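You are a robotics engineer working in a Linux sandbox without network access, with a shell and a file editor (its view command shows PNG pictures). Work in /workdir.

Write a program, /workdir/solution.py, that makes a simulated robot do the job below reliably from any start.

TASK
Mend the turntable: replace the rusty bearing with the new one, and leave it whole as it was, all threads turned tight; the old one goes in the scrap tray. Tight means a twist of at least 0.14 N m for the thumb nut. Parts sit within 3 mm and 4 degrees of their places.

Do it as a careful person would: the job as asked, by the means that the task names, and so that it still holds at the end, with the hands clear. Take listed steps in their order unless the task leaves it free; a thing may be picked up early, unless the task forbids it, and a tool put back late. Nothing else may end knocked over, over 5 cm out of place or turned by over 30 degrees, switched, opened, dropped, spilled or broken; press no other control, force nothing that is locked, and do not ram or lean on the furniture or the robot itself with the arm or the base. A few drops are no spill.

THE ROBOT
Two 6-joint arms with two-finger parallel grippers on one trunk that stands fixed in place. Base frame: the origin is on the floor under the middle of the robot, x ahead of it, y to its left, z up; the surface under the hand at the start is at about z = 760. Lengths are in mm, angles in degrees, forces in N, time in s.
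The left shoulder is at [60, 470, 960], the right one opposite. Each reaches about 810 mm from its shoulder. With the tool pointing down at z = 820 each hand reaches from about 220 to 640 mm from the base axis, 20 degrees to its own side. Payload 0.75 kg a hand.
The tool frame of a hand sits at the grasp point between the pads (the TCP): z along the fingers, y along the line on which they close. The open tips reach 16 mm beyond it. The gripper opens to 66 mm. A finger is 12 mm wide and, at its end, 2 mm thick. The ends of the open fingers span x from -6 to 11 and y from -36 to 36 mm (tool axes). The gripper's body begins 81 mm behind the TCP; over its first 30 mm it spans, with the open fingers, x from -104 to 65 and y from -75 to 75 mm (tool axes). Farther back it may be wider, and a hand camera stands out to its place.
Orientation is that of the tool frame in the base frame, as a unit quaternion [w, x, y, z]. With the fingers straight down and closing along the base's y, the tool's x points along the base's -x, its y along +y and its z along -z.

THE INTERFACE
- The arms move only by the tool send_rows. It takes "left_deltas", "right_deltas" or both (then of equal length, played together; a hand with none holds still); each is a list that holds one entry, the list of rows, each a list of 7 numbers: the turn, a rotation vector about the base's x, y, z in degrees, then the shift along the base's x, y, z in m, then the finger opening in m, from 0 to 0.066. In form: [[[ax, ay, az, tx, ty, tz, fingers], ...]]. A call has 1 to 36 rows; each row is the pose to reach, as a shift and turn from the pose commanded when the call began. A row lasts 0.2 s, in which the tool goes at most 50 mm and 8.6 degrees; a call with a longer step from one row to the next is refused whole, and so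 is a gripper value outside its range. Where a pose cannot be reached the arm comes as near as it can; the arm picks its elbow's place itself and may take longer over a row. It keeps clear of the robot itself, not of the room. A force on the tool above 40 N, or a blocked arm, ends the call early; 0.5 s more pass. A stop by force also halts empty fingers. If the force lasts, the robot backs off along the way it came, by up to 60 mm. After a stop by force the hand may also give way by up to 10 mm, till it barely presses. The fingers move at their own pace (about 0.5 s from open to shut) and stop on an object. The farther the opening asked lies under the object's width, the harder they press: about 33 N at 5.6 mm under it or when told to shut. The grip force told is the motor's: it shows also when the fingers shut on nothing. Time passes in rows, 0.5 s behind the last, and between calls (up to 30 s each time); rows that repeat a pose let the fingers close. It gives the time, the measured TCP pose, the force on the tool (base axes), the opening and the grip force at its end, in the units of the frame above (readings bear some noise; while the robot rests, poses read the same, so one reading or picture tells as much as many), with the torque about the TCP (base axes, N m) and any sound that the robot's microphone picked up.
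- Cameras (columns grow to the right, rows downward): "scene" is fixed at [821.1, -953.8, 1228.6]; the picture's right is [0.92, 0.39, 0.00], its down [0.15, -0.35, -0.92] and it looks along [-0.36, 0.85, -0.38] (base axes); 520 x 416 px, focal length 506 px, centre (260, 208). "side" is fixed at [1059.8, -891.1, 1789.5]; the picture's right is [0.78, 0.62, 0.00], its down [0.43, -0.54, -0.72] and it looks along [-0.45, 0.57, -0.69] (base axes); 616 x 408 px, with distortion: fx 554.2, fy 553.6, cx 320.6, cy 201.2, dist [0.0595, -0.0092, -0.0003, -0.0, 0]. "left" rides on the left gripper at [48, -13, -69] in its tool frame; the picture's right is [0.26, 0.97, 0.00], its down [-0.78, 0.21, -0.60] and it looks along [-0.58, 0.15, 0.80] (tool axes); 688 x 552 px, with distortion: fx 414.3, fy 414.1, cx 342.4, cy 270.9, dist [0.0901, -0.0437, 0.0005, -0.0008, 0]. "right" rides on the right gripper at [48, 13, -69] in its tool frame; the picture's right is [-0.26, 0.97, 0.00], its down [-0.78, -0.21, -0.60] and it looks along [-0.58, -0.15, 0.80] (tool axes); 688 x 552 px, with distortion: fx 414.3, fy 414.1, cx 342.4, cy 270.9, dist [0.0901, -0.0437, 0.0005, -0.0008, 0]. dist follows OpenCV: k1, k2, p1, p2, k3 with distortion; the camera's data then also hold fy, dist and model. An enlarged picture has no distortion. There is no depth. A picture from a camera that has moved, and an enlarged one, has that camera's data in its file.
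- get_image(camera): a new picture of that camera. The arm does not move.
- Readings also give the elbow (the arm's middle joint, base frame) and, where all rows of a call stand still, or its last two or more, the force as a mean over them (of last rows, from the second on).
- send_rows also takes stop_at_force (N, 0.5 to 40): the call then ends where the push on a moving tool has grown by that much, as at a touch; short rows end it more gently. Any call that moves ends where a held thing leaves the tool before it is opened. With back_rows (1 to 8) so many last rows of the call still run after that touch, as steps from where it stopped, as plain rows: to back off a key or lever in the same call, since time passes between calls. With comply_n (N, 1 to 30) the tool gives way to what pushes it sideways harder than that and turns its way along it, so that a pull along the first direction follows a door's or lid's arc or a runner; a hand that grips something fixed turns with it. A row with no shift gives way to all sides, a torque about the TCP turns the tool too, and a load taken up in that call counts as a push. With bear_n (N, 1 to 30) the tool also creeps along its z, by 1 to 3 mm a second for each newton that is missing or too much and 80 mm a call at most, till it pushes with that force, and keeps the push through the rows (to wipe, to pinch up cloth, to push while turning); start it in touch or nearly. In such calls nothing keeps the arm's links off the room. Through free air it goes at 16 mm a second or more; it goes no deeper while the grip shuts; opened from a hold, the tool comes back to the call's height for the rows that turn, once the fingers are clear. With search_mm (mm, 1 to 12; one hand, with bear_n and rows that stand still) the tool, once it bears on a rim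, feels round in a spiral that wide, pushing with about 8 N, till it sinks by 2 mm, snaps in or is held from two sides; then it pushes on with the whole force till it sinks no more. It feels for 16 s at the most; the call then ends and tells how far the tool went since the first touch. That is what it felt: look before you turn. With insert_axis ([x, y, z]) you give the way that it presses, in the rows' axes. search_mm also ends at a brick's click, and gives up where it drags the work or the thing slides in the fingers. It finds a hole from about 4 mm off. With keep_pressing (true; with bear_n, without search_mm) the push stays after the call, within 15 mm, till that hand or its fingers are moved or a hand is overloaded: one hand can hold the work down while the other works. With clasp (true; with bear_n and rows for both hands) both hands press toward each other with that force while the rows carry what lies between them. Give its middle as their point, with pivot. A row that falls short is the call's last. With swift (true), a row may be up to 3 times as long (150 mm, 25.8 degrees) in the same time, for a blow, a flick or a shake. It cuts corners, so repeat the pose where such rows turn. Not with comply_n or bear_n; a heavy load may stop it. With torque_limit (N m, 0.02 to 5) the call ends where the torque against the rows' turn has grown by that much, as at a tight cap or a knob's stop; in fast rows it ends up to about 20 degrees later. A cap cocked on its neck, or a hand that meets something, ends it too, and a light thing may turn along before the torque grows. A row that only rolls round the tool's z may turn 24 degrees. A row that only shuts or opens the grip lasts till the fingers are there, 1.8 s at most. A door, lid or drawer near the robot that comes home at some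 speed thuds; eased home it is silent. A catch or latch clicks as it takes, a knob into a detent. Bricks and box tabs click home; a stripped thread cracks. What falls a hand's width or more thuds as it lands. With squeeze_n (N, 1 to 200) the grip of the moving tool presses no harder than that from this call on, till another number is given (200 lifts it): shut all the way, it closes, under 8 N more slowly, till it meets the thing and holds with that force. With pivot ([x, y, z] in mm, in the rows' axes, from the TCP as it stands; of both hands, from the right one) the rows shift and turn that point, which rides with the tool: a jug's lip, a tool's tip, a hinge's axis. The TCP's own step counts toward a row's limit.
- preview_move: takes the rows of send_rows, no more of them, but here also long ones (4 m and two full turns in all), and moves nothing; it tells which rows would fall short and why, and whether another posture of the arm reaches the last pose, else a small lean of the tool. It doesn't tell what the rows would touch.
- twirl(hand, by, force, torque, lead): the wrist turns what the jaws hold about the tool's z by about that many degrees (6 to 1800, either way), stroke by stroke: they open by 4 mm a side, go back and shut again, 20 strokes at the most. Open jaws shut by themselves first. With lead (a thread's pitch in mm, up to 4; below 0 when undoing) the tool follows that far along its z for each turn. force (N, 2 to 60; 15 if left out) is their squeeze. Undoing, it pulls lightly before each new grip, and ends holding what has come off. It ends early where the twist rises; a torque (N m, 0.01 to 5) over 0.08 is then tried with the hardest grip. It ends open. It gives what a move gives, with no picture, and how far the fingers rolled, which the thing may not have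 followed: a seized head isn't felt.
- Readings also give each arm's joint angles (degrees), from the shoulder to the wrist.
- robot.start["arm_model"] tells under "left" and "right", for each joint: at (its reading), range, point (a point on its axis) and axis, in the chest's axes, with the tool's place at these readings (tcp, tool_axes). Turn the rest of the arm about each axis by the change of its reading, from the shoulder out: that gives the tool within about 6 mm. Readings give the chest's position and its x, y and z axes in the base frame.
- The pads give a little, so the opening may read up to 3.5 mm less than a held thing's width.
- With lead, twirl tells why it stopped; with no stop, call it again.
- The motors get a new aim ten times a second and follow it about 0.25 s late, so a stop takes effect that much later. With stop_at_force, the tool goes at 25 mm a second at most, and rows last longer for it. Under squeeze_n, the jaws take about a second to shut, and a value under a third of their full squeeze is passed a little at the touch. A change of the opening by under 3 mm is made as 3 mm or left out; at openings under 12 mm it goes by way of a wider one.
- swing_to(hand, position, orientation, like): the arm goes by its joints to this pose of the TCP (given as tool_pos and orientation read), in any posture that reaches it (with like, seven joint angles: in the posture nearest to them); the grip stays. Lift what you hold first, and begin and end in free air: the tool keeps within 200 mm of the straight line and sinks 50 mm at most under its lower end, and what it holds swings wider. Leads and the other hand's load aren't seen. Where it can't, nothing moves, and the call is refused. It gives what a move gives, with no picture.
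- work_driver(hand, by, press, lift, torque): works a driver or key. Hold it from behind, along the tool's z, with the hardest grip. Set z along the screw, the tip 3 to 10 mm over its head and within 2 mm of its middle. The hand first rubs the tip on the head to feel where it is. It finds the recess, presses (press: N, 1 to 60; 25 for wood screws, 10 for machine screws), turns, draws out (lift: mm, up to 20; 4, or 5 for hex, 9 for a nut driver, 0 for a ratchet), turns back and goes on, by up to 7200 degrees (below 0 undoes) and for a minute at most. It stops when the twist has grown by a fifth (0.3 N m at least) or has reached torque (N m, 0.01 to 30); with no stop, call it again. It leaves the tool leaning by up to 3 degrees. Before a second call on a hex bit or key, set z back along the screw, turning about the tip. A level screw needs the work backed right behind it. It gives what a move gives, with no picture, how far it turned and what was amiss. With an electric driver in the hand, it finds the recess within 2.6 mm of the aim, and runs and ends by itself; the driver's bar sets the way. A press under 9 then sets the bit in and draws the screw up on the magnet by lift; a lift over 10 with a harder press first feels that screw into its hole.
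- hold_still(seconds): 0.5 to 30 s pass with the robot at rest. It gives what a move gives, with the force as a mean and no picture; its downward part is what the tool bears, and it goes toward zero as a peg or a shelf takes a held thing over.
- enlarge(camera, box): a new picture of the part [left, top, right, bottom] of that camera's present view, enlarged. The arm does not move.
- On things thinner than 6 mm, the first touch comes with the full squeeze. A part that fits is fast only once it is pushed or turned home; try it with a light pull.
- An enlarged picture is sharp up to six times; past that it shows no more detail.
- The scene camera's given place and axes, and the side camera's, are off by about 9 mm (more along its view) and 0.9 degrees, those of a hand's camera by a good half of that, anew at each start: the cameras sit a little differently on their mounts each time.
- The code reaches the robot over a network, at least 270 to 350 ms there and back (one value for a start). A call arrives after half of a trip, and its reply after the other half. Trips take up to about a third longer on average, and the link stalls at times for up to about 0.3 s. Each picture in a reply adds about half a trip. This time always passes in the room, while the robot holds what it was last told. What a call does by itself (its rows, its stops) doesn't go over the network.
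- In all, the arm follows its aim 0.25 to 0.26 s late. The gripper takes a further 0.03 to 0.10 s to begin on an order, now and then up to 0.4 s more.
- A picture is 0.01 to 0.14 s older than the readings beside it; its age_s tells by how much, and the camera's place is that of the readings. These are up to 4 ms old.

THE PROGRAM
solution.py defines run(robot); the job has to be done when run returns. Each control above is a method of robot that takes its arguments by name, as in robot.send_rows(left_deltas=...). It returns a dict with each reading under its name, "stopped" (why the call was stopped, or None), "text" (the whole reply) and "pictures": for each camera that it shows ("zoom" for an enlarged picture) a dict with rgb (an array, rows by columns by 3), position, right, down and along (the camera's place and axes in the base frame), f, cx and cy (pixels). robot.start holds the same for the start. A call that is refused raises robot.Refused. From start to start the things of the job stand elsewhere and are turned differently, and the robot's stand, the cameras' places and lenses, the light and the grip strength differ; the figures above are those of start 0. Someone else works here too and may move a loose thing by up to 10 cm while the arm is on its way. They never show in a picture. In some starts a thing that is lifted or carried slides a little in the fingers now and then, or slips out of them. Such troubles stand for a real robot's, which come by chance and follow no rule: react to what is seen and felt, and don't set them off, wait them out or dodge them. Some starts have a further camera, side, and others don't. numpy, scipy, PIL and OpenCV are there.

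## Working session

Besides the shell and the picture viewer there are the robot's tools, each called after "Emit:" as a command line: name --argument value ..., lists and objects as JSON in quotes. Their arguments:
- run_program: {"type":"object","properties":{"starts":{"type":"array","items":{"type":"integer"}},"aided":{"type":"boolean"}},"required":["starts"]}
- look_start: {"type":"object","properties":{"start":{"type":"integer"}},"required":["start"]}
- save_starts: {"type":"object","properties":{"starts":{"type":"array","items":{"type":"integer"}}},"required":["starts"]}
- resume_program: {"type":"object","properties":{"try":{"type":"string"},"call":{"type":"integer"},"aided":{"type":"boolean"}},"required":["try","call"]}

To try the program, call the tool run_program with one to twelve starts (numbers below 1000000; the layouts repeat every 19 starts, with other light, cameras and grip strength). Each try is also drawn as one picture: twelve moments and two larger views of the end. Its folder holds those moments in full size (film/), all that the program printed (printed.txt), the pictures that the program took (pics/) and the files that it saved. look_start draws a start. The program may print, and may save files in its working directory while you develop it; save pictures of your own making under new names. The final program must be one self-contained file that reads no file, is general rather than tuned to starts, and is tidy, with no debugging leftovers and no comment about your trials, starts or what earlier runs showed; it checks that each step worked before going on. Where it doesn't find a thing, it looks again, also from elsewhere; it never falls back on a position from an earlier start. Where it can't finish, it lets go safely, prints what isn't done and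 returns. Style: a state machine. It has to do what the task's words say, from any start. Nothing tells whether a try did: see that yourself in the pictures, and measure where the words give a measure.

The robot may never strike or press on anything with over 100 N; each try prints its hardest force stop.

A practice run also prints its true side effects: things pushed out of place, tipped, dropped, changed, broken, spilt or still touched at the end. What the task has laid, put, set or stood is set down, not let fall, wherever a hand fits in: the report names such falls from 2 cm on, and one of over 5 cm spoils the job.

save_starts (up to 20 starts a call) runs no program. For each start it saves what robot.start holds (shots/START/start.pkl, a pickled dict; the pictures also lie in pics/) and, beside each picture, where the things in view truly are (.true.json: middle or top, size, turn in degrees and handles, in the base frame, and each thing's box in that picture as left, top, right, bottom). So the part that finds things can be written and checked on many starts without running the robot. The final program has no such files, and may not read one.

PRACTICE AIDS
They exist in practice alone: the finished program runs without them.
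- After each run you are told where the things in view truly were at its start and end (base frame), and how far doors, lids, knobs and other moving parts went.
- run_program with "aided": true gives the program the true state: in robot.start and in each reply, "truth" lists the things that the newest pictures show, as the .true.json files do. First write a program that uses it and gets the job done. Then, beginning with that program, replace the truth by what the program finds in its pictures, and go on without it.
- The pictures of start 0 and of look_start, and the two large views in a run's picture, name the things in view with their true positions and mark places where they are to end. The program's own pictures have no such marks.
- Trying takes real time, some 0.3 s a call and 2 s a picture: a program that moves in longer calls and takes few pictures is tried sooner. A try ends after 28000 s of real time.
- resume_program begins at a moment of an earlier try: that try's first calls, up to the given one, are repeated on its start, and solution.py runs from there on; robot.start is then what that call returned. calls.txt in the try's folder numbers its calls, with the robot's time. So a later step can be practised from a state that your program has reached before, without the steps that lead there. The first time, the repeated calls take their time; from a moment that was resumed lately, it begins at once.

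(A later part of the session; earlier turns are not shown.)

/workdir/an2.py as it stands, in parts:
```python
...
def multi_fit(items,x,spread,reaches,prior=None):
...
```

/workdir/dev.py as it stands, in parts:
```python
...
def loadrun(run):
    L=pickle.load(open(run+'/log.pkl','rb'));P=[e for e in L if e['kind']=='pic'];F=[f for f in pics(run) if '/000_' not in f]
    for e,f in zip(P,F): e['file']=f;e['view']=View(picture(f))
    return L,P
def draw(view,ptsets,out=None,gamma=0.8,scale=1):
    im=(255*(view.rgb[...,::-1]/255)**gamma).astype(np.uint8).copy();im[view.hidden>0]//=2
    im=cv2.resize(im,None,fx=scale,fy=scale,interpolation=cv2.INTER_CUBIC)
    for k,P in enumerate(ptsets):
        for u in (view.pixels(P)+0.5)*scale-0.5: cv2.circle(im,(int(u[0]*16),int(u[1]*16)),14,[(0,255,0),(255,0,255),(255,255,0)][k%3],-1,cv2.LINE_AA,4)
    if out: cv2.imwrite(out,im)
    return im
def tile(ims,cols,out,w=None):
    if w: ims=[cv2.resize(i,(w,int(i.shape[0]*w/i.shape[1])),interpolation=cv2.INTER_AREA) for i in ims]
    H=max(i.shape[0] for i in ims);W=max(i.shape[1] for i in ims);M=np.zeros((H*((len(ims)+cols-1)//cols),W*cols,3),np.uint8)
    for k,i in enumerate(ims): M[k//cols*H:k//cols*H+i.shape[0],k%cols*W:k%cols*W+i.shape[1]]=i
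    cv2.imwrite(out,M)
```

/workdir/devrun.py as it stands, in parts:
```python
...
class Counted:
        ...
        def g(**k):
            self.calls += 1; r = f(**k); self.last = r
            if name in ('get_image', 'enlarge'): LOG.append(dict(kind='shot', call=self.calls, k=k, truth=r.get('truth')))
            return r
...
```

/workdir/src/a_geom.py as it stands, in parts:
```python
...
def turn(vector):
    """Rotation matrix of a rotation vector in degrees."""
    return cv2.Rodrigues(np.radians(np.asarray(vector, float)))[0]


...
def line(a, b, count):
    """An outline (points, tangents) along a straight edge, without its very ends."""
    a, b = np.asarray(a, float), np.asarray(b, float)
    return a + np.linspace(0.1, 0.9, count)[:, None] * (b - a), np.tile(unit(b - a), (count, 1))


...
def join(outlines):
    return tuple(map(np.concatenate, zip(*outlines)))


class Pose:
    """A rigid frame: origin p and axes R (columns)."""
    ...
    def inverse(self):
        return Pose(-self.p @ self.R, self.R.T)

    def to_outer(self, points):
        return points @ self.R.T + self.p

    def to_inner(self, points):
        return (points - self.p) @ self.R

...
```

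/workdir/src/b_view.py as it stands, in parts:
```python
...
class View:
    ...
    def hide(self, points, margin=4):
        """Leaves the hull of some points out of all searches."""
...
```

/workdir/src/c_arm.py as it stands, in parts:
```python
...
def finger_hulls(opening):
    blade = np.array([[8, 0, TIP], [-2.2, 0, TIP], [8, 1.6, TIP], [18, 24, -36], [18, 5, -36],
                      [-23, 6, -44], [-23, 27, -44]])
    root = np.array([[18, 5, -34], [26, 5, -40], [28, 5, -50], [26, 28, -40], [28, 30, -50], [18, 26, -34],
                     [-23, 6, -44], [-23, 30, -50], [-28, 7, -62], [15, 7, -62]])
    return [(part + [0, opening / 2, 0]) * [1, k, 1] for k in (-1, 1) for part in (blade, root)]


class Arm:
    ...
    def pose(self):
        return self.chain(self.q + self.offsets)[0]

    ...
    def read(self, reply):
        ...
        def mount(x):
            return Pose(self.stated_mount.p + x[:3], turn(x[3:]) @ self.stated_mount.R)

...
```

Emit:
run_program --starts '[0,1,4,6,7,11,12,14,16,17]' --aided true

```text
start 0: the program ran to its end; ended at 58 s after 44 calls; force stops 0; side effects: none; picture: runs/018_start0/film.png
truly, at the start (base frame, mm): turntable foot middle [419.0, 77.0, 824.0], turned -111.0 degrees; new bearing middle [366.0, -64.0, 776.0], turned -105.0 degrees; turntable plate middle [419.0, 77.0, 843.0], turned -111.0 degrees; wooden bat middle [419.0, 77.0, 867.0], turned -111.0 degrees; thumb nut middle [419.0, 77.0, 872.0], turned -111.0 degrees; rusty bearing middle [419.0, 77.0, 816.0], turned -111.0 degrees; whirler scrap top [462.0, -91.0, 774.0], turned -92.0 degrees; scrap tray middle [462.0, -91.0, 783.0], turned -92.0 degrees; repair board middle [410.0, 136.0, 778.0], turned -92.0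 degrees; turntable leaflet middle [379.0, -419.0, 893.0], turned -88.0 degrees
truly, at the end (base frame, mm): turntable foot middle [419.0, 77.0, 824.0], turned -111.0 degrees; new bearing middle [366.0, -64.0, 776.0], turned -105.0 degrees; turntable plate middle [419.0, 77.0, 843.0], turned -111.0 degrees; wooden bat middle [419.0, 77.0, 867.0], turned -111.0 degrees; thumb nut middle [419.0, 77.0, 872.0], turned -111.0 degrees; rusty bearing middle [419.0, 77.0, 816.0], turned -111.0 degrees; whirler scrap top [462.0, -91.0, 774.0], turned -92.0 degrees; scrap tray middle [462.0, -91.0, 783.0], turned -92.0 degrees; turntable leaflet middle [379.0, -419.0, 893.0], turned -88.0 degrees; braided cord middle [683.0, -260.0, 766.0]; repair board middle [410.0, 136.0, 778.0], turned -92.0 degrees; cord clasp middle [667.0, -368.0, 766.0], turned -100.0 degrees
true [419.  77. 878.]
mount True [ 52.6  -10.39 -73.13] [-0.09  0.21  0.02]
bat [413.78  71.98 875.65] 0.9295774647887324 0.9953271028037384 0.33691859
   left 0 [ 7.41  1.5  -0.31] 0.95 0.77 [ 4.04  2.03 -0.03] [-0. -0.  1.] [-0.01 -0.27  0.49 -1.12 -0.51 -0.72]
   left 0 [2.77 2.83 0.18] 0.97 0.78 [ 3.99  2.09 -0.09] [-0.  0.  1.] [ 0.06  0.29 -0.45 -1.22  0.1   1.58]
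   left 0 [ 4.36  2.51 -0.24] 0.95 0.69 [ 3.99  2.13 -0.04] [-0.  0.  1.] [ 0.1   0.34 -0.58 -1.19  0.21  1.51]
mount True [ 40.96  13.09 -62.99] [-0.53  0.43  0.45]
   right 24 [ 2.92 -3.75 -3.2 ] 0.87 0.78 [ 3.58  1.83 -0.15] [-0. -0.  1.] [-0.55  0.54 -1.61  1.47  0.33 -0.46]
   right 24 [3.91 3.79 3.77] 0.79 0.84 [4.15 2.33 1.08] [0. 0. 1.] [-0.68  0.27 -0.62  1.51 -0.43 -1.36]
   right 16 [ 3.51  1.46 -1.53] 0.90 0.69 [ 3.47  1.3  -0.91] [-0. -0.  1.] [-0.68  0.43 -1.08  1.52 -0.05 -1.38]

start 1: the program ran to its end; ended at 68 s after 48 calls; force stops 0; side effects: none; picture: runs/018_start1/film.png
truly, at the start (base frame, mm): turntable foot middle [386.0, 135.0, 824.0], turned -58.0 degrees; new bearing middle [362.0, -49.0, 776.0], turned 17.0 degrees; turntable plate middle [386.0, 135.0, 843.0], turned -58.0 degrees; wooden bat middle [386.0, 135.0, 867.0], turned -58.0 degrees; thumb nut middle [386.0, 135.0, 872.0], turned -58.0 degrees; whirler scrap top [466.0, -79.0, 774.0], turned -89.0 degrees; repair board middle [404.0, 145.0, 778.0], turned -89.0 degrees; scrap tray middle [466.0, -79.0, 783.0], turned -89.0 degrees; phone middle [659.0, 383.0, 765.0], turned -126.0 degrees; painted plate middle [699.0, 83.0, 771.0], turned -90.0 degrees
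truly, at the end (base frame, mm): turntable foot middle [386.0, 135.0, 824.0], turned -58.0 degrees; new bearing middle [362.0, -49.0, 776.0], turned 17.0 degrees; turntable plate middle [386.0, 135.0, 843.0], turned -58.0 degrees; wooden bat middle [386.0, 135.0, 867.0], turned -58.0 degrees; thumb nut middle [386.0, 135.0, 872.0], turned -58.0 degrees; rusty bearing middle [386.0, 135.0, 816.0], turned -58.0 degrees; whirler scrap top [466.0, -79.0, 774.0], turned -89.0 degrees; scrap tray middle [466.0, -79.0, 783.0], turned -89.0 degrees; repair board middle [404.0, 145.0, 778.0], turned -89.0 degrees; painted plate middle [699.0, 83.0, 771.0], turned -90.0 degrees; braided cord middle [683.0, -260.0, 766.0]; turntable leaflet middle [357.0, -445.0, 893.0], turned -90.0 degrees; glaze chart middle [778.0, -147.0, 760.0], turned -108.0 degrees; order slip middle [778.0, -161.0, 761.0], turned -99.0 degrees; cord clasp middle [668.0, -367.0, 766.0], turned -100.0 degrees
true [386. 135. 878.]
mount True [ 56.14 -11.66 -75.82] [-0.17  0.41  0.35]
bat [381.33 135.96 874.95] 0.9203980099502488 0.9663461538461539 0.33680467000000003
   left 0 [ 7.82  1.39 -0.16] 0.95 0.78 [ 4.43  3.2  -0.09] [-0.  0.  1.] [-0.01 -0.27  0.33 -1.23 -1.08  0.2 ]
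   left 0 [ 4.1   3.04 -0.03] 0.99 0.80 [ 4.42  3.22 -0.11] [-0.  0.  1.] [ 0.    0.04 -0.14 -1.31 -0.64  0.45]
   left 0 [4.69 3.57 0.09] 0.95 0.70 [ 4.42  3.24 -0.01] [-0. -0.  1.] [ 0.01  0.09 -0.21 -1.23 -0.58  0.17]
mount True [ 52.6   14.4  -74.48] [0.1  0.93 0.29]
   right 24 [  9.12 -13.34  -5.03] 0.85 0.96 [4.71 3.53 0.18] [0. 0. 1.] [ 0.4  -0.3   0.48  0.9  -3.06  3.39]
   right 24 [ 4.98  3.98 -2.18] 0.84 0.97 [4.71 3.7  0.42] [-0.  0.  1.] [-0.1  -1.13  1.97  1.87 -4.08  1.38]
   right 24 [ 3.83  2.88 -0.55] 0.90 0.93 [4.3  3.17 0.08] [0. 0. 1.] [-0.1  -1.16  1.98  1.83 -4.17  1.43]

start 4: the program ran to its end; ended at 58 s after 44 calls; force stops 0; side effects: none; picture: runs/018_start4/film.png
truly, at the start (base frame, mm): turntable foot middle [310.0, 62.0, 824.0], turned -96.0 degrees; new bearing middle [445.0, 38.0, 776.0], turned -150.0 degrees; turntable plate middle [310.0, 62.0, 843.0], turned -96.0 degrees; wooden bat middle [310.0, 62.0, 867.0], turned -96.0 degrees; thumb nut middle [310.0, 62.0, 872.0], turned -96.0 degrees; rusty bearing middle [310.0, 62.0, 816.0], turned -96.0 degrees; whirler scrap top [330.0, -118.0, 774.0], turned 1.0 degrees; scrap tray middle [330.0, -118.0, 783.0], turned 1.0 degrees; repair board middle [364.0, 123.0, 778.0], turned -92.0 degrees; phone middle [609.0, 333.0, 765.0], turned -126.0 degrees; painted plate middle [649.0, 32.0, 771.0], turned -90.0 degrees; turntable leaflet middle [317.0, -464.0, 893.0], turned -90.0 degrees; braided cord middle [633.0, -310.0, 766.0]; palette middle [749.0, 192.0, 766.0], turned -52.0 degrees
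truly, at the end (base frame, mm): turntable foot middle [310.0, 62.0, 824.0], turned -96.0 degrees; new bearing middle [445.0, 38.0, 776.0], turned -150.0 degrees; turntable plate middle [310.0, 62.0, 843.0], turned -96.0 degrees; wooden bat middle [310.0, 62.0, 867.0], turned -96.0 degrees; thumb nut middle [310.0, 62.0, 872.0], turned -96.0 degrees; rusty bearing middle [310.0, 62.0, 816.0], turned -96.0 degrees; whirler scrap top [330.0, -118.0, 774.0], turned 1.0 degrees; scrap tray middle [330.0, -118.0, 783.0], turned 1.0 degrees; braided cord middle [633.0, -310.0, 766.0]; turntable leaflet middle [317.0, -464.0, 893.0], turned -90.0 degrees; cord clasp middle [617.0, -418.0, 766.0], turned -100.0 degrees; glaze chart middle [728.0, -197.0, 760.0], turned -108.0 degrees; order slip middle [728.0, -211.0, 761.0], turned -99.0 degrees; repair board middle [364.0, 123.0, 778.0], turned -92.0 degrees; painted plate middle [649.0, 32.0, 771.0], turned -90.0 degrees; marker middle [793.0, -200.0, 765.0], turned -23.0 degrees
true [310.  62. 878.]
mount True [ 48.34 -14.72 -78.9 ] [ 0.35  0.19 -0.32]
bat [525.05  50.33 884.69] 0.545045045045045 1.0 0.3269042999999999
   left 16 [248.33  -9.92 -21.5 ] 0.55 0.88 [231.15   7.36  -0.63] [-0.01  0.    1.  ] [-0.48 -7.4   8.8  -1.24  1.91 -5.03]
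   left 24 [256.47  43.51  12.95] 0.57 0.59 [231.43   7.3    1.1 ] [ 0.   -0.04  1.  ] [ 2.86 -7.05 10.97  0.54 -0.45 -8.89]
   left 16 [226.48 -15.02 -19.77] 0.53 0.60 [232.67   4.76  -1.39] [-0.02 -0.03  1.  ] [ 0.25 -9.58 12.18  2.46  0.9  -9.81]
mount True [ 37.88   7.14 -64.3 ] [-0.21 -0.14  0.29]
   right 32 [264.28 -25.73 -16.18] 0.50 1.00 [232.99   4.66  -0.25] [-0. -0.  1.] [ 0.96 -1.82 -1.49  5.11  1.59 -6.16]
   right 32 [243.61  17.55  -1.4 ] 0.37 1.00 [236.16  10.76  -2.17] [-0.01  0.01  1.  ] [ 0.58 -3.13  0.46  5.79  2.06 -5.61]
   right 32 [240.07 -34.76  11.49] 0.57 0.89 [230.6   -7.88   6.75] [0.01 0.01 1.  ] [ 2.52 -0.88 -1.75  6.08  1.35 -5.23]

start 6: the program ran to its end; ended at 64 s after 48 calls; force stops 0; side effects: none; picture: runs/018_start6/film.png
truly, at the start (base frame, mm): turntable foot middle [434.0, 106.0, 824.0], turned -99.0 degrees; new bearing middle [339.0, -79.0, 776.0], turned 154.0 degrees; turntable plate middle [434.0, 106.0, 843.0], turned -99.0 degrees; wooden bat middle [434.0, 106.0, 867.0], turned -99.0 degrees; thumb nut middle [434.0, 106.0, 872.0], turned -99.0 degrees; rusty bearing middle [434.0, 106.0, 816.0], turned -99.0 degrees; whirler scrap top [478.0, -68.0, 774.0], turned 94.0 degrees; scrap tray middle [478.0, -68.0, 783.0], turned 94.0 degrees; repair board middle [410.0, 36.0, 778.0], turned -93.0 degrees; phone middle [659.0, 283.0, 765.0], turned -126.0 degrees; painted plate middle [699.0, -18.0, 771.0], turned -90.0 degrees
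truly, at the end (base frame, mm): turntable foot middle [434.0, 106.0, 824.0], turned -99.0 degrees; new bearing middle [339.0, -79.0, 776.0], turned 154.0 degrees; turntable plate middle [434.0, 106.0, 843.0], turned -99.0 degrees; wooden bat middle [434.0, 106.0, 867.0], turned -99.0 degrees; thumb nut middle [434.0, 106.0, 872.0], turned -99.0 degrees; rusty bearing middle [434.0, 106.0, 816.0], turned -99.0 degrees; whirler scrap top [478.0, -68.0, 774.0], turned 94.0 degrees; scrap tray middle [478.0, -68.0, 783.0], turned 94.0 degrees; repair board middle [410.0, 36.0, 778.0], turned -93.0 degrees; painted plate middle [699.0, -18.0, 771.0], turned -90.0 degrees; turntable leaflet middle [375.0, -510.0, 893.0], turned -92.0 degrees
true [434. 106. 878.]
mount True [ 45.31  -7.22 -67.82] [-0.27  0.08 -0.1 ]
bat [423.2 108.9 872.8] 0.9317073170731708 0.9579439252336449 0.29421179
   left 0 [11.52  7.08 -1.4 ] 0.99 0.74 [ 7.44  9.74 -0.07] [-0. -0.  1.] [-0.05 -0.44  0.95 -2.88 -1.51  1.55]
   left 0 [8.23 9.11 0.01] 0.98 0.73 [ 7.44  9.74 -0.05] [-0.  0.  1.] [ 0.04 -0.52  1.08 -3.   -1.43  1.89]
   left 0 [6.88 9.74 0.3 ] 0.96 0.65 [7.38 9.77 0.01] [-0.  0.  1.] [-0.02 -0.37  0.89 -2.98 -1.34  1.03]
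mount True [ 47.88   8.66 -68.92] [ 0.24  0.29 -0.12]
   right 32 [ -0.5  -11.72  -9.09] 0.77 0.88 [7.36 9.61 0.05] [ 0. -0.  1.] [ 0.2   0.67 -0.39 -1.66 -3.24 -5.05]
   right 32 [13.46  6.76  8.06] 0.83 1.00 [ 7.05  9.22 -0.38] [-0. -0.  1.] [ 1.27  2.59 -3.62 -3.18 -0.24 -1.04]
   right 24 [ 6.87  8.42 -1.62] 0.80 0.86 [ 7.23  9.23 -0.22] [ 0. -0.  1.] [ 1.35  2.59 -3.79 -3.33 -0.23 -0.99]

start 7: the program ran to its end; ended at 64 s after 48 calls; force stops 0; side effects: none; picture: runs/018_start7/film.png
truly, at the start (base frame, mm): turntable foot middle [372.0, 39.0, 824.0], turned -84.0 degrees; new bearing middle [494.0, -50.0, 776.0], turned -99.0 degrees; turntable plate middle [372.0, 39.0, 843.0], turned -84.0 degrees; wooden bat middle [372.0, 39.0, 867.0], turned -84.0 degrees; thumb nut middle [372.0, 39.0, 872.0], turned -84.0 degrees; rusty bearing middle [372.0, 39.0, 816.0], turned -84.0 degrees; whirler scrap top [476.0, -158.0, 774.0], turned -90.0 degrees; scrap tray middle [476.0, -158.0, 783.0], turned -90.0 degrees; repair board middle [418.0, 68.0, 778.0], turned -90.0 degrees; painted plate middle [699.0, -18.0, 771.0], turned -90.0 degrees
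truly, at the end (base frame, mm): turntable foot middle [372.0, 39.0, 824.0], turned -84.0 degrees; new bearing middle [494.0, -50.0, 776.0], turned -99.0 degrees; turntable plate middle [372.0, 39.0, 843.0], turned -84.0 degrees; wooden bat middle [372.0, 39.0, 867.0], turned -84.0 degrees; thumb nut middle [372.0, 39.0, 872.0], turned -84.0 degrees; rusty bearing middle [372.0, 39.0, 816.0], turned -84.0 degrees; whirler scrap top [476.0, -158.0, 774.0], turned -90.0 degrees; scrap tray middle [476.0, -158.0, 783.0], turned -90.0 degrees; repair board middle [418.0, 68.0, 778.0], turned -90.0 degrees; painted plate middle [699.0, -18.0, 771.0], turned -90.0 degrees; angled brush middle [816.0, -123.0, 764.0], turned 48.0 degrees; glaze chart middle [778.0, -247.0, 760.0], turned -108.0 degrees; order slip middle [778.0, -261.0, 761.0], turned -99.0 degrees; braided cord middle [683.0, -360.0, 766.0]; pencil middle [850.0, -136.0, 764.0], turned -156.0 degrees; palette middle [799.0, 142.0, 766.0], turned -52.0 degrees
true [372.  39. 878.]
mount True [ 43.21 -14.68 -64.24] [0.14 0.47 0.  ]
bat [361.77  36.69 876.65] 0.9106145251396648 0.8605769230769231 0.31774444999999996
   left 0 [14.11  3.88 -1.22] 0.98 0.75 [ 9.98  8.35 -0.07] [-0.01  0.    1.  ] [-0.06 -0.54  1.01 -2.76 -1.21  2.39]
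   left 0 [ 9.76  8.11 -0.05] 0.98 0.74 [ 9.96  8.37 -0.07] [-0.  0.  1.] [-0.03 -0.35  0.68 -2.82 -0.89  3.19]
   left 0 [9.79 9.08 0.3 ] 0.98 0.65 [9.9  8.47 0.  ] [-0.  0.  1.] [-0.05 -0.16  0.39 -2.76 -0.75  2.29]
mount True [ 40.44   8.77 -59.54] [-0.64  0.19 -0.36]
   right 16 [-2.41 -6.26 -1.4 ] 0.98 0.68 [ 9.23  7.8  -0.2 ] [-0. -0.  1.] [-0.59  1.77 -2.63  0.09 -0.99 -6.01]
   right 16 [9.17 7.38 3.02] 0.94 0.68 [ 9.83  7.61 -0.44] [ 0. -0.  1.] [ 0.49  3.22 -5.08 -1.62  1.04  0.13]
   right 16 [10.28  9.24  0.65] 0.95 0.70 [10.03  8.67 -0.  ] [ 0. -0.  1.] [ 0.48  3.23 -5.02 -1.63  1.09  0.01]

start 11: the program ran to its end; ended at 61 s after 44 calls; force stops 0; side effects: none; picture: runs/018_start11/film.png
truly, at the start (base frame, mm): turntable foot middle [321.0, 14.0, 824.0], turned -53.0 degrees; new bearing middle [449.0, -39.0, 776.0], turned 47.0 degrees; turntable plate middle [321.0, 14.0, 843.0], turned -53.0 degrees; wooden bat middle [321.0, 14.0, 867.0], turned -53.0 degrees; thumb nut middle [321.0, 14.0, 872.0], turned -53.0 degrees; rusty bearing middle [321.0, 14.0, 816.0], turned -53.0 degrees; whirler scrap top [340.0, -159.0, 774.0], turned -21.0 degrees; scrap tray middle [340.0, -159.0, 783.0], turned -21.0 degrees; repair board middle [360.0, 27.0, 778.0], turned -91.0 degrees; phone middle [609.0, 233.0, 765.0], turned -126.0 degrees; painted plate middle [649.0, -67.0, 771.0], turned -90.0 degrees
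truly, at the end (base frame, mm): turntable foot middle [321.0, 14.0, 824.0], turned -53.0 degrees; new bearing middle [449.0, -39.0, 776.0], turned 47.0 degrees; turntable plate middle [321.0, 14.0, 843.0], turned -53.0 degrees; wooden bat middle [321.0, 14.0, 867.0], turned -53.0 degrees; thumb nut middle [321.0, 14.0, 872.0], turned -53.0 degrees; rusty bearing middle [321.0, 14.0, 816.0], turned -53.0 degrees; whirler scrap top [340.0, -159.0, 774.0], turned -21.0 degrees; scrap tray middle [340.0, -159.0, 783.0], turned -21.0 degrees; repair board middle [360.0, 27.0, 778.0], turned -91.0 degrees; painted plate middle [649.0, -67.0, 771.0], turned -90.0 degrees; angled brush middle [766.0, -173.0, 764.0], turned 48.0 degrees; wash brush middle [842.0, -121.0, 859.0], turned -124.0 degrees; glaze chart middle [728.0, -297.0, 760.0], turned -108.0 degrees; order slip middle [728.0, -311.0, 761.0], turned -99.0 degrees; mop brush middle [853.0, -128.0, 844.0], turned -116.0 degrees; braided cord middle [633.0, -410.0, 766.0]
truly, parts that move: phone side button slides from 0 (shut) to 1 (open) mm: -0 at the start, -0 to -0 on the way, -0 at the end
true [321.  14. 878.]
mount True [ 47.26 -15.42 -74.7 ] [-0.13  0.29 -0.04]
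bat [548.31  21.93 862.03] 0.5291479820627802 1.0 0.32544496
   left 24 [240.77 -30.86 -13.75] 0.34 0.87 [236.3  -22.08  -0.24] [-0.01 -0.    1.  ] [ 0.05 -5.25  1.82  4.49  2.72  6.67]
   left 40 [270.29 -53.83 -17.51] 0.47 0.98 [236.96 -23.01  -1.44] [0.02 0.01 1.  ] [ -0.34 -17.74  20.28   4.69  -2.14   4.11]
   left 32 [221.2  -15.27  -2.15] 0.54 0.59 [235.59 -21.63   0.46] [-0. -0.  1.] [ -0.75 -14.25  13.58   4.56   0.57   3.71]
mount True [ 46.6   12.18 -67.39] [-0.49 -0.04  0.3 ]
   right 24 [254.15  -8.81  -8.47] 0.33 0.95 [237.37 -20.73   0.42] [0. 0. 1.] [ 1.8  -3.28  3.9  -1.65  0.73  6.71]
   right 24 [258.8    1.41  12.28] 0.26 1.00 [243.96 -12.29   0.8 ] [-0.01  0.01  1.  ] [ 1.05 -6.25 10.45 -0.58 -0.83  5.32]
   right 24 [268.14   6.89   1.87] 0.35 0.94 [250.68  -9.27  -1.16] [ 0.03 -0.    1.  ] [  1.38 -11.65  19.83  -1.81  -4.8    3.68]

start 12: the program ran to its end; ended at 60 s after 44 calls; force stops 0; side effects: none; picture: runs/018_start12/film.png
truly, at the start (base frame, mm): turntable foot middle [395.0, 131.0, 824.0], turned -109.0 degrees; new bearing middle [260.0, -119.0, 776.0], turned 35.0 degrees; turntable plate middle [395.0, 131.0, 843.0], turned -109.0 degrees; wooden bat middle [395.0, 131.0, 867.0], turned -109.0 degrees; thumb nut middle [395.0, 131.0, 872.0], turned -109.0 degrees; rusty bearing middle [395.0, 131.0, 816.0], turned -109.0 degrees; whirler scrap top [417.0, -120.0, 774.0], turned -90.0 degrees; scrap tray middle [417.0, -120.0, 783.0], turned -90.0 degrees; repair board middle [359.0, 105.0, 778.0], turned -90.0 degrees; painted plate middle [649.0, 33.0, 771.0], turned -90.0 degrees; braided cord middle [633.0, -310.0, 766.0]; phone middle [609.0, 333.0, 765.0], turned -126.0 degrees;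 turntable leaflet middle [345.0, -497.0, 893.0], turned -93.0 degrees
truly, at the end (base frame, mm): turntable foot middle [395.0, 131.0, 824.0], turned -109.0 degrees; new bearing middle [260.0, -119.0, 776.0], turned 35.0 degrees; turntable plate middle [395.0, 131.0, 843.0], turned -109.0 degrees; wooden bat middle [395.0, 131.0, 867.0], turned -109.0 degrees; thumb nut middle [395.0, 131.0, 872.0], turned -109.0 degrees; rusty bearing middle [395.0, 131.0, 816.0], turned -109.0 degrees; whirler scrap top [417.0, -120.0, 774.0], turned -90.0 degrees; scrap tray middle [417.0, -120.0, 783.0], turned -90.0 degrees; repair board middle [359.0, 105.0, 778.0], turned -90.0 degrees; braided cord middle [633.0, -310.0, 766.0]; painted plate middle [649.0, 33.0, 771.0], turned -90.0 degrees; turntable leaflet middle [345.0, -497.0, 893.0], turned -93.0 degrees; glaze chart middle [728.0, -197.0, 760.0], turned -108.0 degrees; order slip middle [728.0, -211.0, 761.0], turned -99.0 degrees; cord clasp middle [618.0, -417.0, 766.0], turned -100.0 degrees
true [395. 131. 878.]
mount True [ 41.53 -13.72 -62.13] [-0.6   0.44 -0.22]
bat [401.24 145.6  879.39] 0.8883248730964467 0.9425837320574163 0.34266220999999997
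   left 0 [ 5.82 -5.79 -0.8 ] 0.96 0.73 [-0.88 -7.28 -0.08] [-0.  0.  1.] [ 0.14 -0.32  0.37  2.21 -1.58 -6.65]
   left 0 [-2.33 -6.01 -0.08] 0.95 0.73 [-0.9  -7.26 -0.05] [-0.  0.  1.] [ 0.15  0.19 -0.43  2.16 -1.2  -6.83]
   left 0 [ 0.6  -7.79  0.05] 0.98 0.65 [-0.82 -7.29 -0.04] [-0. -0.  1.] [ 0.22  0.04 -0.18  2.22 -1.18 -4.94]
mount True [ 53.5   10.57 -79.15] [ 0.01  0.84 -0.07]
   right 24 [-1.59  4.99  3.93] 0.84 0.95 [-0.45 -7.    0.1 ] [0. 0. 1.] [ 0.56 -0.47  1.31 -2.14  1.05 -0.26]
   right 24 [-2.34 -5.81 -2.83] 0.84 0.94 [-0.59 -6.71  0.17] [0. 0. 1.] [-0.01 -1.47  3.05 -1.38 -0.32 -2.59]
   right 24 [-1.16 -8.09 -0.01] 0.84 0.92 [-0.9  -7.59  0.22] [0. 0. 1.] [ 0.02 -1.44  3.01 -1.45 -0.4  -2.64]

start 14: the program ran to its end; ended at 60 s after 44 calls; force stops 0; side effects: none; picture: runs/018_start14/film.png
truly, at the start (base frame, mm): turntable foot middle [396.0, 140.0, 824.0], turned -122.0 degrees; new bearing middle [428.0, -28.0, 776.0], turned 178.0 degrees; wooden bat middle [396.0, 140.0, 867.0], turned -122.0 degrees; thumb nut middle [396.0, 140.0, 872.0], turned -122.0 degrees; whirler scrap top [522.0, -35.0, 774.0], turned -89.0 degrees; scrap tray middle [522.0, -35.0, 783.0], turned -89.0 degrees; turntable leaflet middle [448.0, -365.0, 893.0], turned -94.0 degrees; repair board middle [460.0, 189.0, 778.0], turned -89.0 degrees
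truly, at the end (base frame, mm): turntable foot middle [396.0, 140.0, 824.0], turned -122.0 degrees; new bearing middle [428.0, -28.0, 776.0], turned 178.0 degrees; turntable plate middle [396.0, 140.0, 843.0], turned -122.0 degrees; wooden bat middle [396.0, 140.0, 867.0], turned -122.0 degrees; thumb nut middle [396.0, 140.0, 872.0], turned -122.0 degrees; whirler scrap top [522.0, -35.0, 774.0], turned -89.0 degrees; turntable leaflet middle [448.0, -365.0, 893.0], turned -94.0 degrees; scrap tray middle [522.0, -35.0, 783.0], turned -89.0 degrees; braided cord middle [733.0, -210.0, 766.0]; cord clasp middle [717.0, -318.0, 766.0], turned -100.0 degrees
true [396. 140. 878.]
mount True [ 47.96 -14.35 -71.67] [-0.17 -0.61 -0.57]
bat [383.52 142.36 874.7 ] 0.9246231155778895 0.961352657004831 0.30657146999999996
   left 0 [10.88 10.3  -1.03] 0.98 0.74 [ 7.85 10.26 -0.07] [-0. -0.  1.] [-0.   -0.07  0.46 -3.29 -1.3   0.94]
   left 0 [ 8.71  9.43 -0.39] 0.97 0.75 [ 7.85 10.26 -0.1 ] [-0.  0.  1.] [ 0.02 -0.17  0.56 -3.31 -1.14  1.3 ]
   left 0 [ 7.48 10.2   0.47] 0.98 0.67 [ 7.81 10.26  0.04] [-0. -0.  1.] [-0.07 -0.08  0.5  -3.24 -1.14  0.54]
mount True [ 46.63  12.4  -69.09] [-0.13  0.15 -0.56]
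   right 32 [-2.28  5.14  4.28] 0.81 0.90 [ 7.09  9.66 -0.15] [-0. -0.  1.] [-1.12  1.69 -2.18  1.08 -0.02 -1.4 ]
   right 32 [12.56  7.21  3.94] 0.83 0.98 [ 7.45  9.46 -0.61] [-0. -0.  1.] [-0.29  3.02 -4.62  0.01  2.13  1.75]
   right 24 [ 6.3   8.68 -1.37] 0.86 0.81 [ 7.14  9.27 -0.35] [-0. -0.  1.] [-0.3   3.15 -4.99 -0.03  2.25  1.83]

start 16: the program ran to its end; ended at 61 s after 44 calls; force stops 0; side effects: none; picture: runs/018_start16/film.png
truly, at the start (base frame, mm): turntable foot middle [391.0, 139.0, 824.0], turned -69.0 degrees; new bearing middle [327.0, 17.0, 776.0], turned 32.0 degrees; turntable plate middle [391.0, 139.0, 843.0], turned -69.0 degrees; wooden bat middle [391.0, 139.0, 867.0], turned -69.0 degrees; thumb nut middle [391.0, 139.0, 872.0], turned -69.0 degrees; rusty bearing middle [391.0, 139.0, 816.0], turned -69.0 degrees; whirler scrap top [414.0, -101.0, 774.0], turned -78.0 degrees; scrap tray middle [414.0, -101.0, 783.0], turned -78.0 degrees; repair board middle [419.0, 132.0, 778.0], turned -90.0 degrees; phone middle [659.0, 383.0, 765.0], turned -126.0 degrees
truly, at the end (base frame, mm): turntable foot middle [391.0, 139.0, 824.0], turned -69.0 degrees; new bearing middle [327.0, 17.0, 776.0], turned 32.0 degrees; turntable plate middle [391.0, 139.0, 843.0], turned -69.0 degrees; wooden bat middle [391.0, 139.0, 867.0], turned -69.0 degrees; thumb nut middle [391.0, 139.0, 872.0], turned -69.0 degrees; rusty bearing middle [391.0, 139.0, 816.0], turned -69.0 degrees; whirler scrap top [414.0, -101.0, 774.0], turned -78.0 degrees; scrap tray middle [414.0, -101.0, 783.0], turned -78.0 degrees; turntable leaflet middle [382.0, -424.0, 893.0], turned -89.0 degrees; repair board middle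 [419.0, 132.0, 778.0], turned -90.0 degrees; braided cord middle [683.0, -260.0, 766.0]; cord clasp middle [667.0, -368.0, 766.0], turned -100.0 degrees
true [391. 139. 878.]
mount True [ 42.83 -14.89 -70.48] [-0.12 -0.01  0.39]
bat [388.64 153.91 874.03] 0.9128205128205128 0.9420289855072463 0.33415872
   left 0 [17.93  0.36 -0.51] 0.99 0.73 [14.52  0.61 -0.08] [-0.  0.  1.] [ 0.05 -0.2   0.24 -0.89 -4.   -1.97]
   left 0 [11.81  2.35 -0.3 ] 0.98 0.72 [14.49  0.63 -0.08] [-0.  0.  1.] [ 0.05  0.52 -0.93 -0.96 -3.47 -1.39]
   left 0 [16.19  0.08 -0.05] 0.99 0.65 [14.6   0.58 -0.07] [-0. -0.  1.] [ 0.11  0.38 -0.7  -0.86 -3.4   0.28]
mount True [ 40.24  10.95 -67.13] [-0.07  0.55  0.07]
   right 32 [3.5  4.41 4.66] 0.83 0.83 [13.91  0.06 -0.16] [-0. -0.  1.] [-1.16  1.4  -2.15  1.17  1.28  1.86]
   right 32 [11.21  0.07 -6.34] 0.83 0.88 [14.78  0.59  0.26] [-0.  0.  1.] [-1.86  0.64 -1.07  2.44  0.08 -0.69]
   right 24 [13.95  0.7  -0.02] 0.84 0.78 [14.37  0.52 -0.04] [-0.  0.  1.] [-1.91  0.67 -1.13  2.47  0.12 -0.68]

start 17: the program ran to its end; ended at 66 s after 48 calls; force stops 0; side effects: none; picture: runs/018_start17/film.png
truly, at the start (base frame, mm): turntable foot middle [460.0, 113.0, 824.0], turned -63.0 degrees; new bearing middle [473.0, -48.0, 776.0], turned 171.0 degrees; turntable plate middle [460.0, 113.0, 843.0], turned -63.0 degrees; wooden bat middle [460.0, 113.0, 867.0], turned -63.0 degrees; thumb nut middle [460.0, 113.0, 872.0], turned -63.0 degrees; rusty bearing middle [460.0, 113.0, 816.0], turned -63.0 degrees; whirler scrap top [472.0, -199.0, 774.0], turned 163.0 degrees; scrap tray middle [472.0, -199.0, 783.0], turned 163.0 degrees; repair board middle [508.0, 61.0, 778.0], turned -90.0 degrees
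truly, at the end (base frame, mm): turntable foot middle [460.0, 113.0, 824.0], turned -63.0 degrees; new bearing middle [473.0, -48.0, 776.0], turned 171.0 degrees; turntable plate middle [460.0, 113.0, 843.0], turned -63.0 degrees; wooden bat middle [460.0, 113.0, 867.0], turned -63.0 degrees; thumb nut middle [460.0, 113.0, 872.0], turned -63.0 degrees; rusty bearing middle [460.0, 113.0, 816.0], turned -63.0 degrees; whirler scrap top [472.0, -199.0, 774.0], turned 163.0 degrees; scrap tray middle [472.0, -199.0, 783.0], turned 163.0 degrees; repair board middle [508.0, 61.0, 778.0], turned -90.0 degrees; painted plate middle [799.0, -18.0, 771.0], turned -90.0 degrees; braided cord middle [783.0, -360.0, 766.0]
true [460. 113. 878.]
mount True [ 50.19 -15.48 -70.45] [-0.26  0.48  0.18]
bat [451.57 101.89 874.87] 0.926605504587156 1.0 0.3387825400000001
   left 0 [ 4.23  7.43 -0.52] 0.98 0.78 [ 1.31  8.89 -0.01] [-0. -0.  1.] [-0.08 -0.04  0.31 -2.63  1.    2.92]
   left 0 [ 2.23  8.16 -0.15] 0.98 0.78 [ 1.31  8.89 -0.06] [-0.  0.  1.] [-0.06 -0.15  0.48 -2.66  1.08  2.91]
   left 0 [0.62 9.19 0.04] 0.98 0.69 [ 1.23  8.94 -0.01] [-0.  0.  1.] [-0.12  0.01  0.21 -2.6   1.19  1.84]
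mount True [ 50.67  12.72 -76.86] [0.4  0.43 0.8 ]
   right 32 [ 1.96 -1.48 -0.86] 0.86 1.00 [ 1.01  8.75 -0.04] [-0. -0.  1.] [-0.25  0.48 -0.8   1.26 -1.02 -0.96]
   right 32 [4.27 7.07 4.02] 0.80 0.98 [1.23 8.74 0.07] [-0.  0.  1.] [ 0.23  1.36 -2.19  0.73  0.21  0.94]
   right 24 [ 0.29  8.44 -1.59] 0.85 0.89 [ 0.97  8.65 -0.3 ] [ 0. -0.  1.] [ 0.24  1.36 -2.36  0.62  0.25  1.  ]
```

```bash
cd /workdir; ls runs/018_start1/pics | grep png | tr '\n' ' '
python3 - <<'E'
from dev import *
ims=[]
for n in (1,17):
    L,P=loadrun('runs/018_start%d'%n)
    ims+=[cv2.imread(e['file']) for e in P if e.get('tag') in('over','new')]
tile(ims,4,'tmp/a.png',480)
E
```

```text
000_left.png 000_right.png 000_scene.png 000_side.png 007_left.png 009_left.png 012_left.png 014_left.png 017_left.png 019_left.png 023_left.png 025_left.png 028_left.png 030_left.png 034_right.png 036_right.png 040_right.png 042_right.png 045_right.png 048_right.png 051_right.png 053_right.png 056_right.png 058_right.png 
```

View /workdir/tmp/a.png

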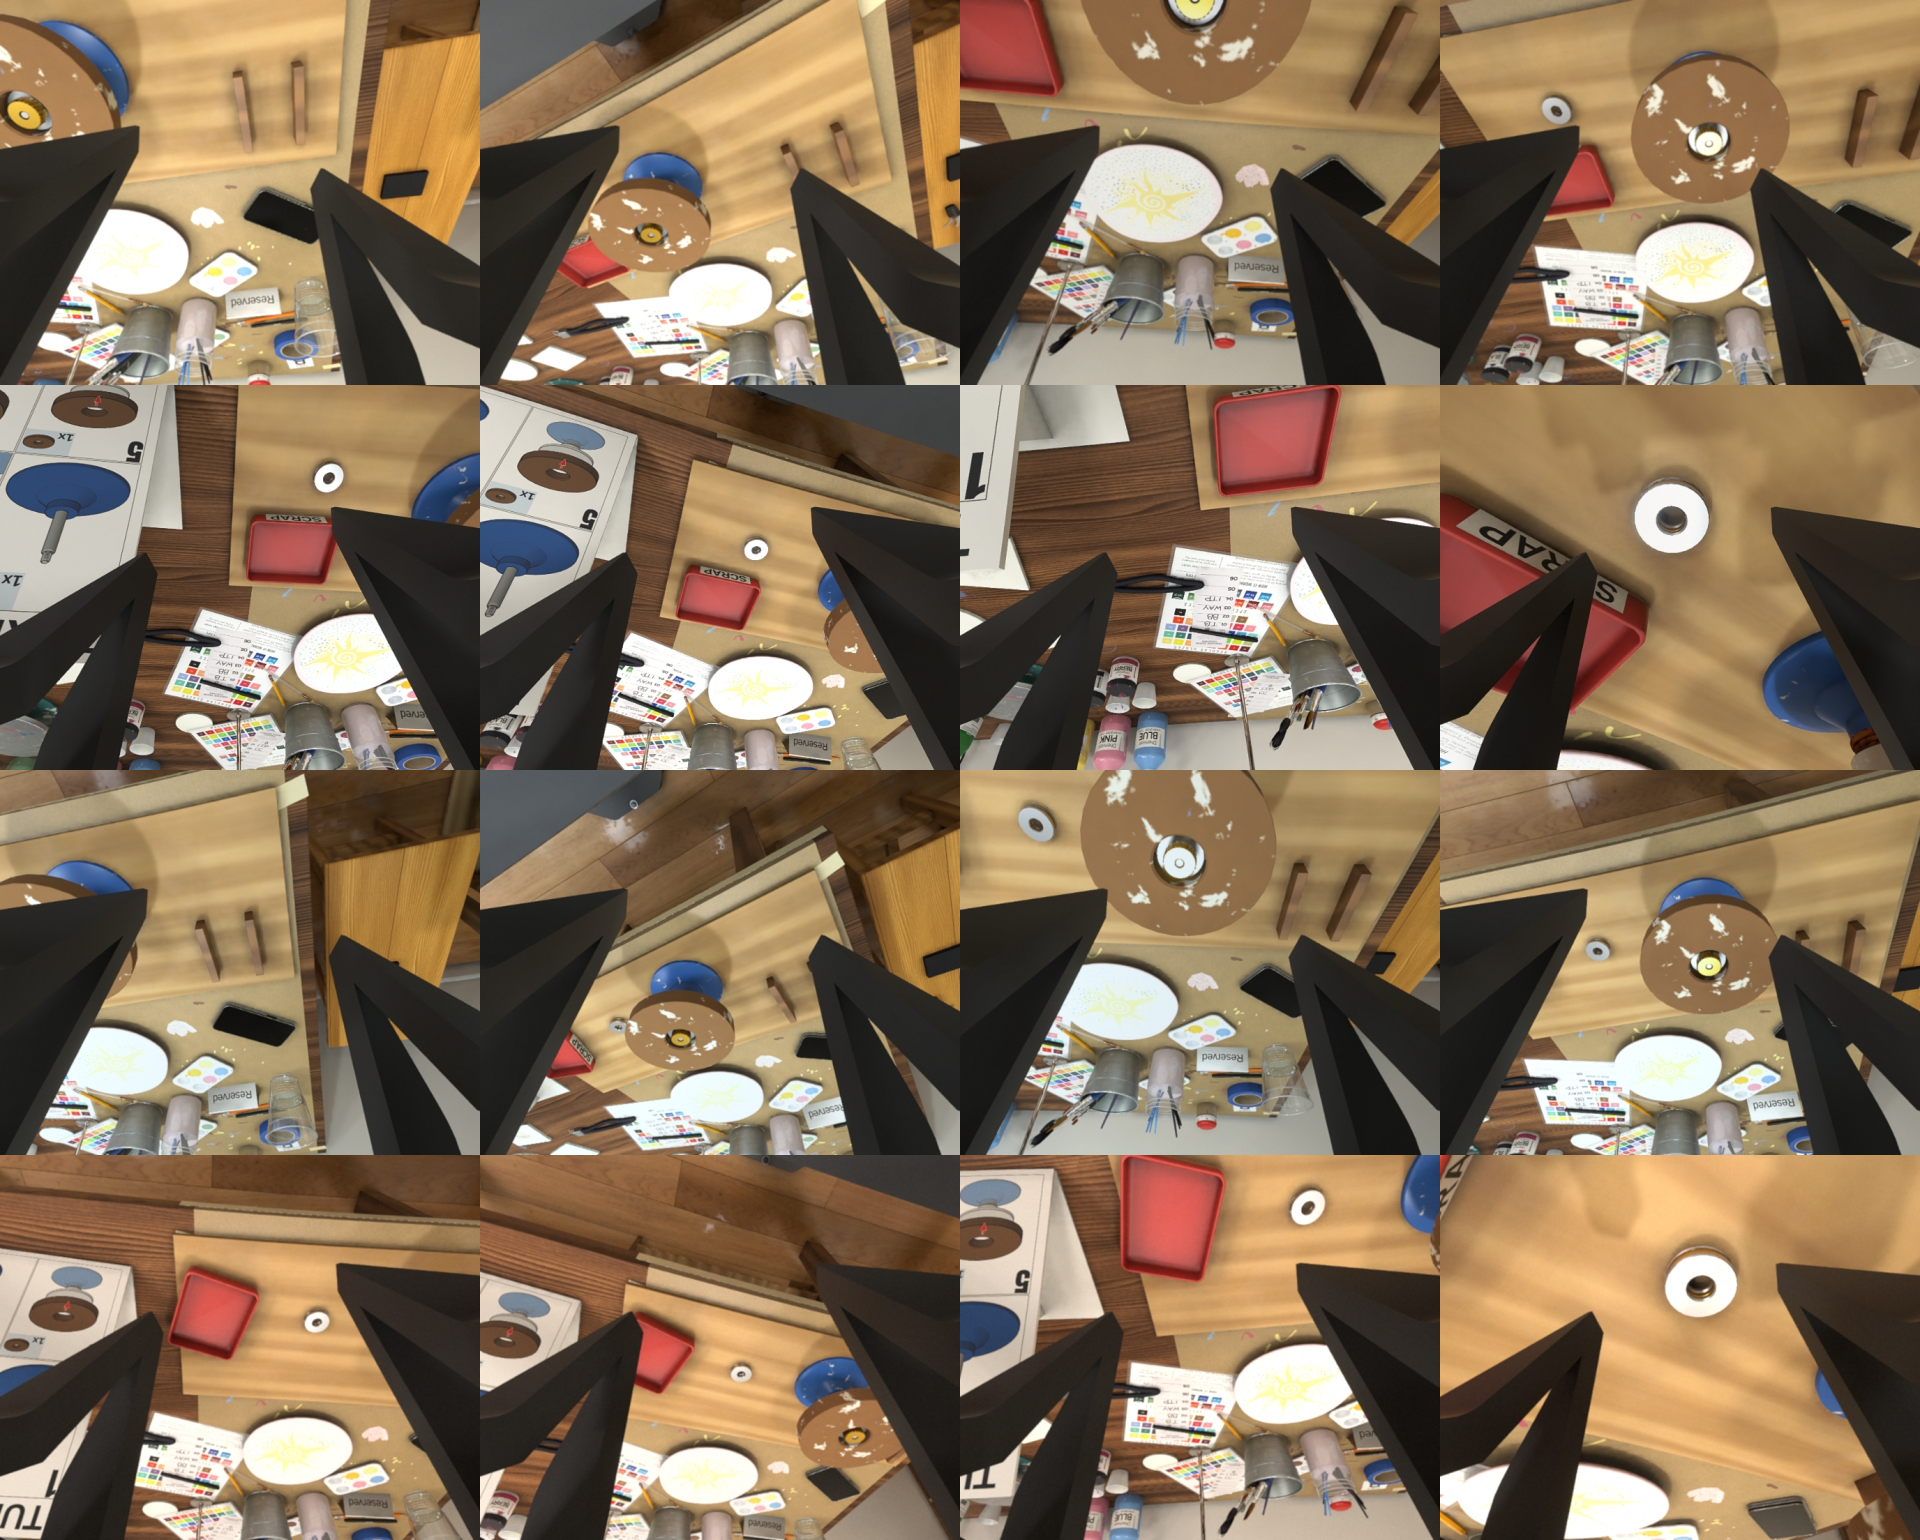

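```bash
cd /workdir && cat >> dev.py <<'E'
def views_of(run,test=lambda e:True):
    L,P=loadrun(run);out=[]
    for e in P:
        v=e['view'];v.pose=Pose(*e['cam']);v.mount=Pose(*e['mount']);v.opening=e['w'];v.e=e
        if test(e):
            for h in finger_hulls(e['w']): v.hide(v.mount.to_inner(h))
            out.append(v)
    T={t['name']:t for t in L[0]['r'].get('truth') or []}
    return out,T
E
cat > an8.py <<'E'
from dev import *
from an2 import multi_fit
import re
for n in (0,1,6,14,16,17):
    V,T=views_of('runs/018_start%d'%n,lambda e:e.get('tag')=='over' and e['side']=='left')
    b=T['repair board'];g=np.array(eval(re.findall(r'\] \d\.\d\d \d\.\d\d (\[.*?\])',open('runs/018_start%d/printed.txt'%n).read())[2].replace('[ ','[').replace('  ',' ').replace('  ',' ').replace(' ',',').replace(',,',',').replace(',]',']').replace('[,','[')))
    def mk(v):
        def sh(x):
            B=Pose([b['centre'][0]+g[0]+x[0],b['centre'][1]+g[1]+x[1],770+x[2]],turn([0,0,b['yaw']+90+x[3]]))
            cx,cy,hl,sp,hw,h=x[4:];E=[]
            C=[(-140,-310,0),(140,-310,0),(140,310,0),(-140,310,0)]
            E+=[line(C[i],C[(i+1)%4],40) for i in range(4)]
            for s in(-1,1):
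                C=[(cx-hl,cy+s*sp-hw,h),(cx+hl,cy+s*sp-hw,h),(cx+hl,cy+s*sp+hw,h),(cx-hl,cy+s*sp+hw,h)]
                E+=[line(C[i],C[(i+1)%4],[20,4][i%2]) for i in range(4)]
            p,t=join(E);Q=v.pose.inverse()*B;return Q.to_outer(p),t@Q.R.T
        return sh
    items=[(v,mk(v)) for v in V]
    x,s=multi_fit(items,np.array([0,0,0,0,70,235,45,33,5,25.]),np.r_[3,3,1,1,10,10,10,5,2,.5],(10,8,5,3,2,2));print(n,x)
    if n==1: tile([draw(v,[sh(x)[0]],scale=1.4) for v,sh in items],2,'tmp/a.png')
E
python3 an8.py
```

```text
inl 0.8 med 0.56
0 [ -2.47  -1.51  -3.2   -0.17  78.61 235.67  44.36  35.92   6.07  25.14]
inl 0.73 med 0.8
1 [ -2.3   -1.1   -3.83  -0.67  73.31 236.29  49.91  34.05   5.33  25.03]
inl 0.83 med 0.34
6 [  4.2    4.15  -3.53   2.64  78.48 224.88  45.41  35.03   2.34  24.56]
inl 0.85 med 0.33
14 [ -3.92   6.72  -1.91   1.65  80.99 224.85  44.93  31.27   6.    24.77]
inl 0.64 med 0.83
16 [ -5.88  -6.95   0.7   -2.13  65.68 240.44  46.78  34.15   8.18  25.01]
inl 0.88 med 0.39
17 [  1.56   7.63  -3.69   2.2   87.75 222.2   48.91  35.14   0.03  25.17]
```

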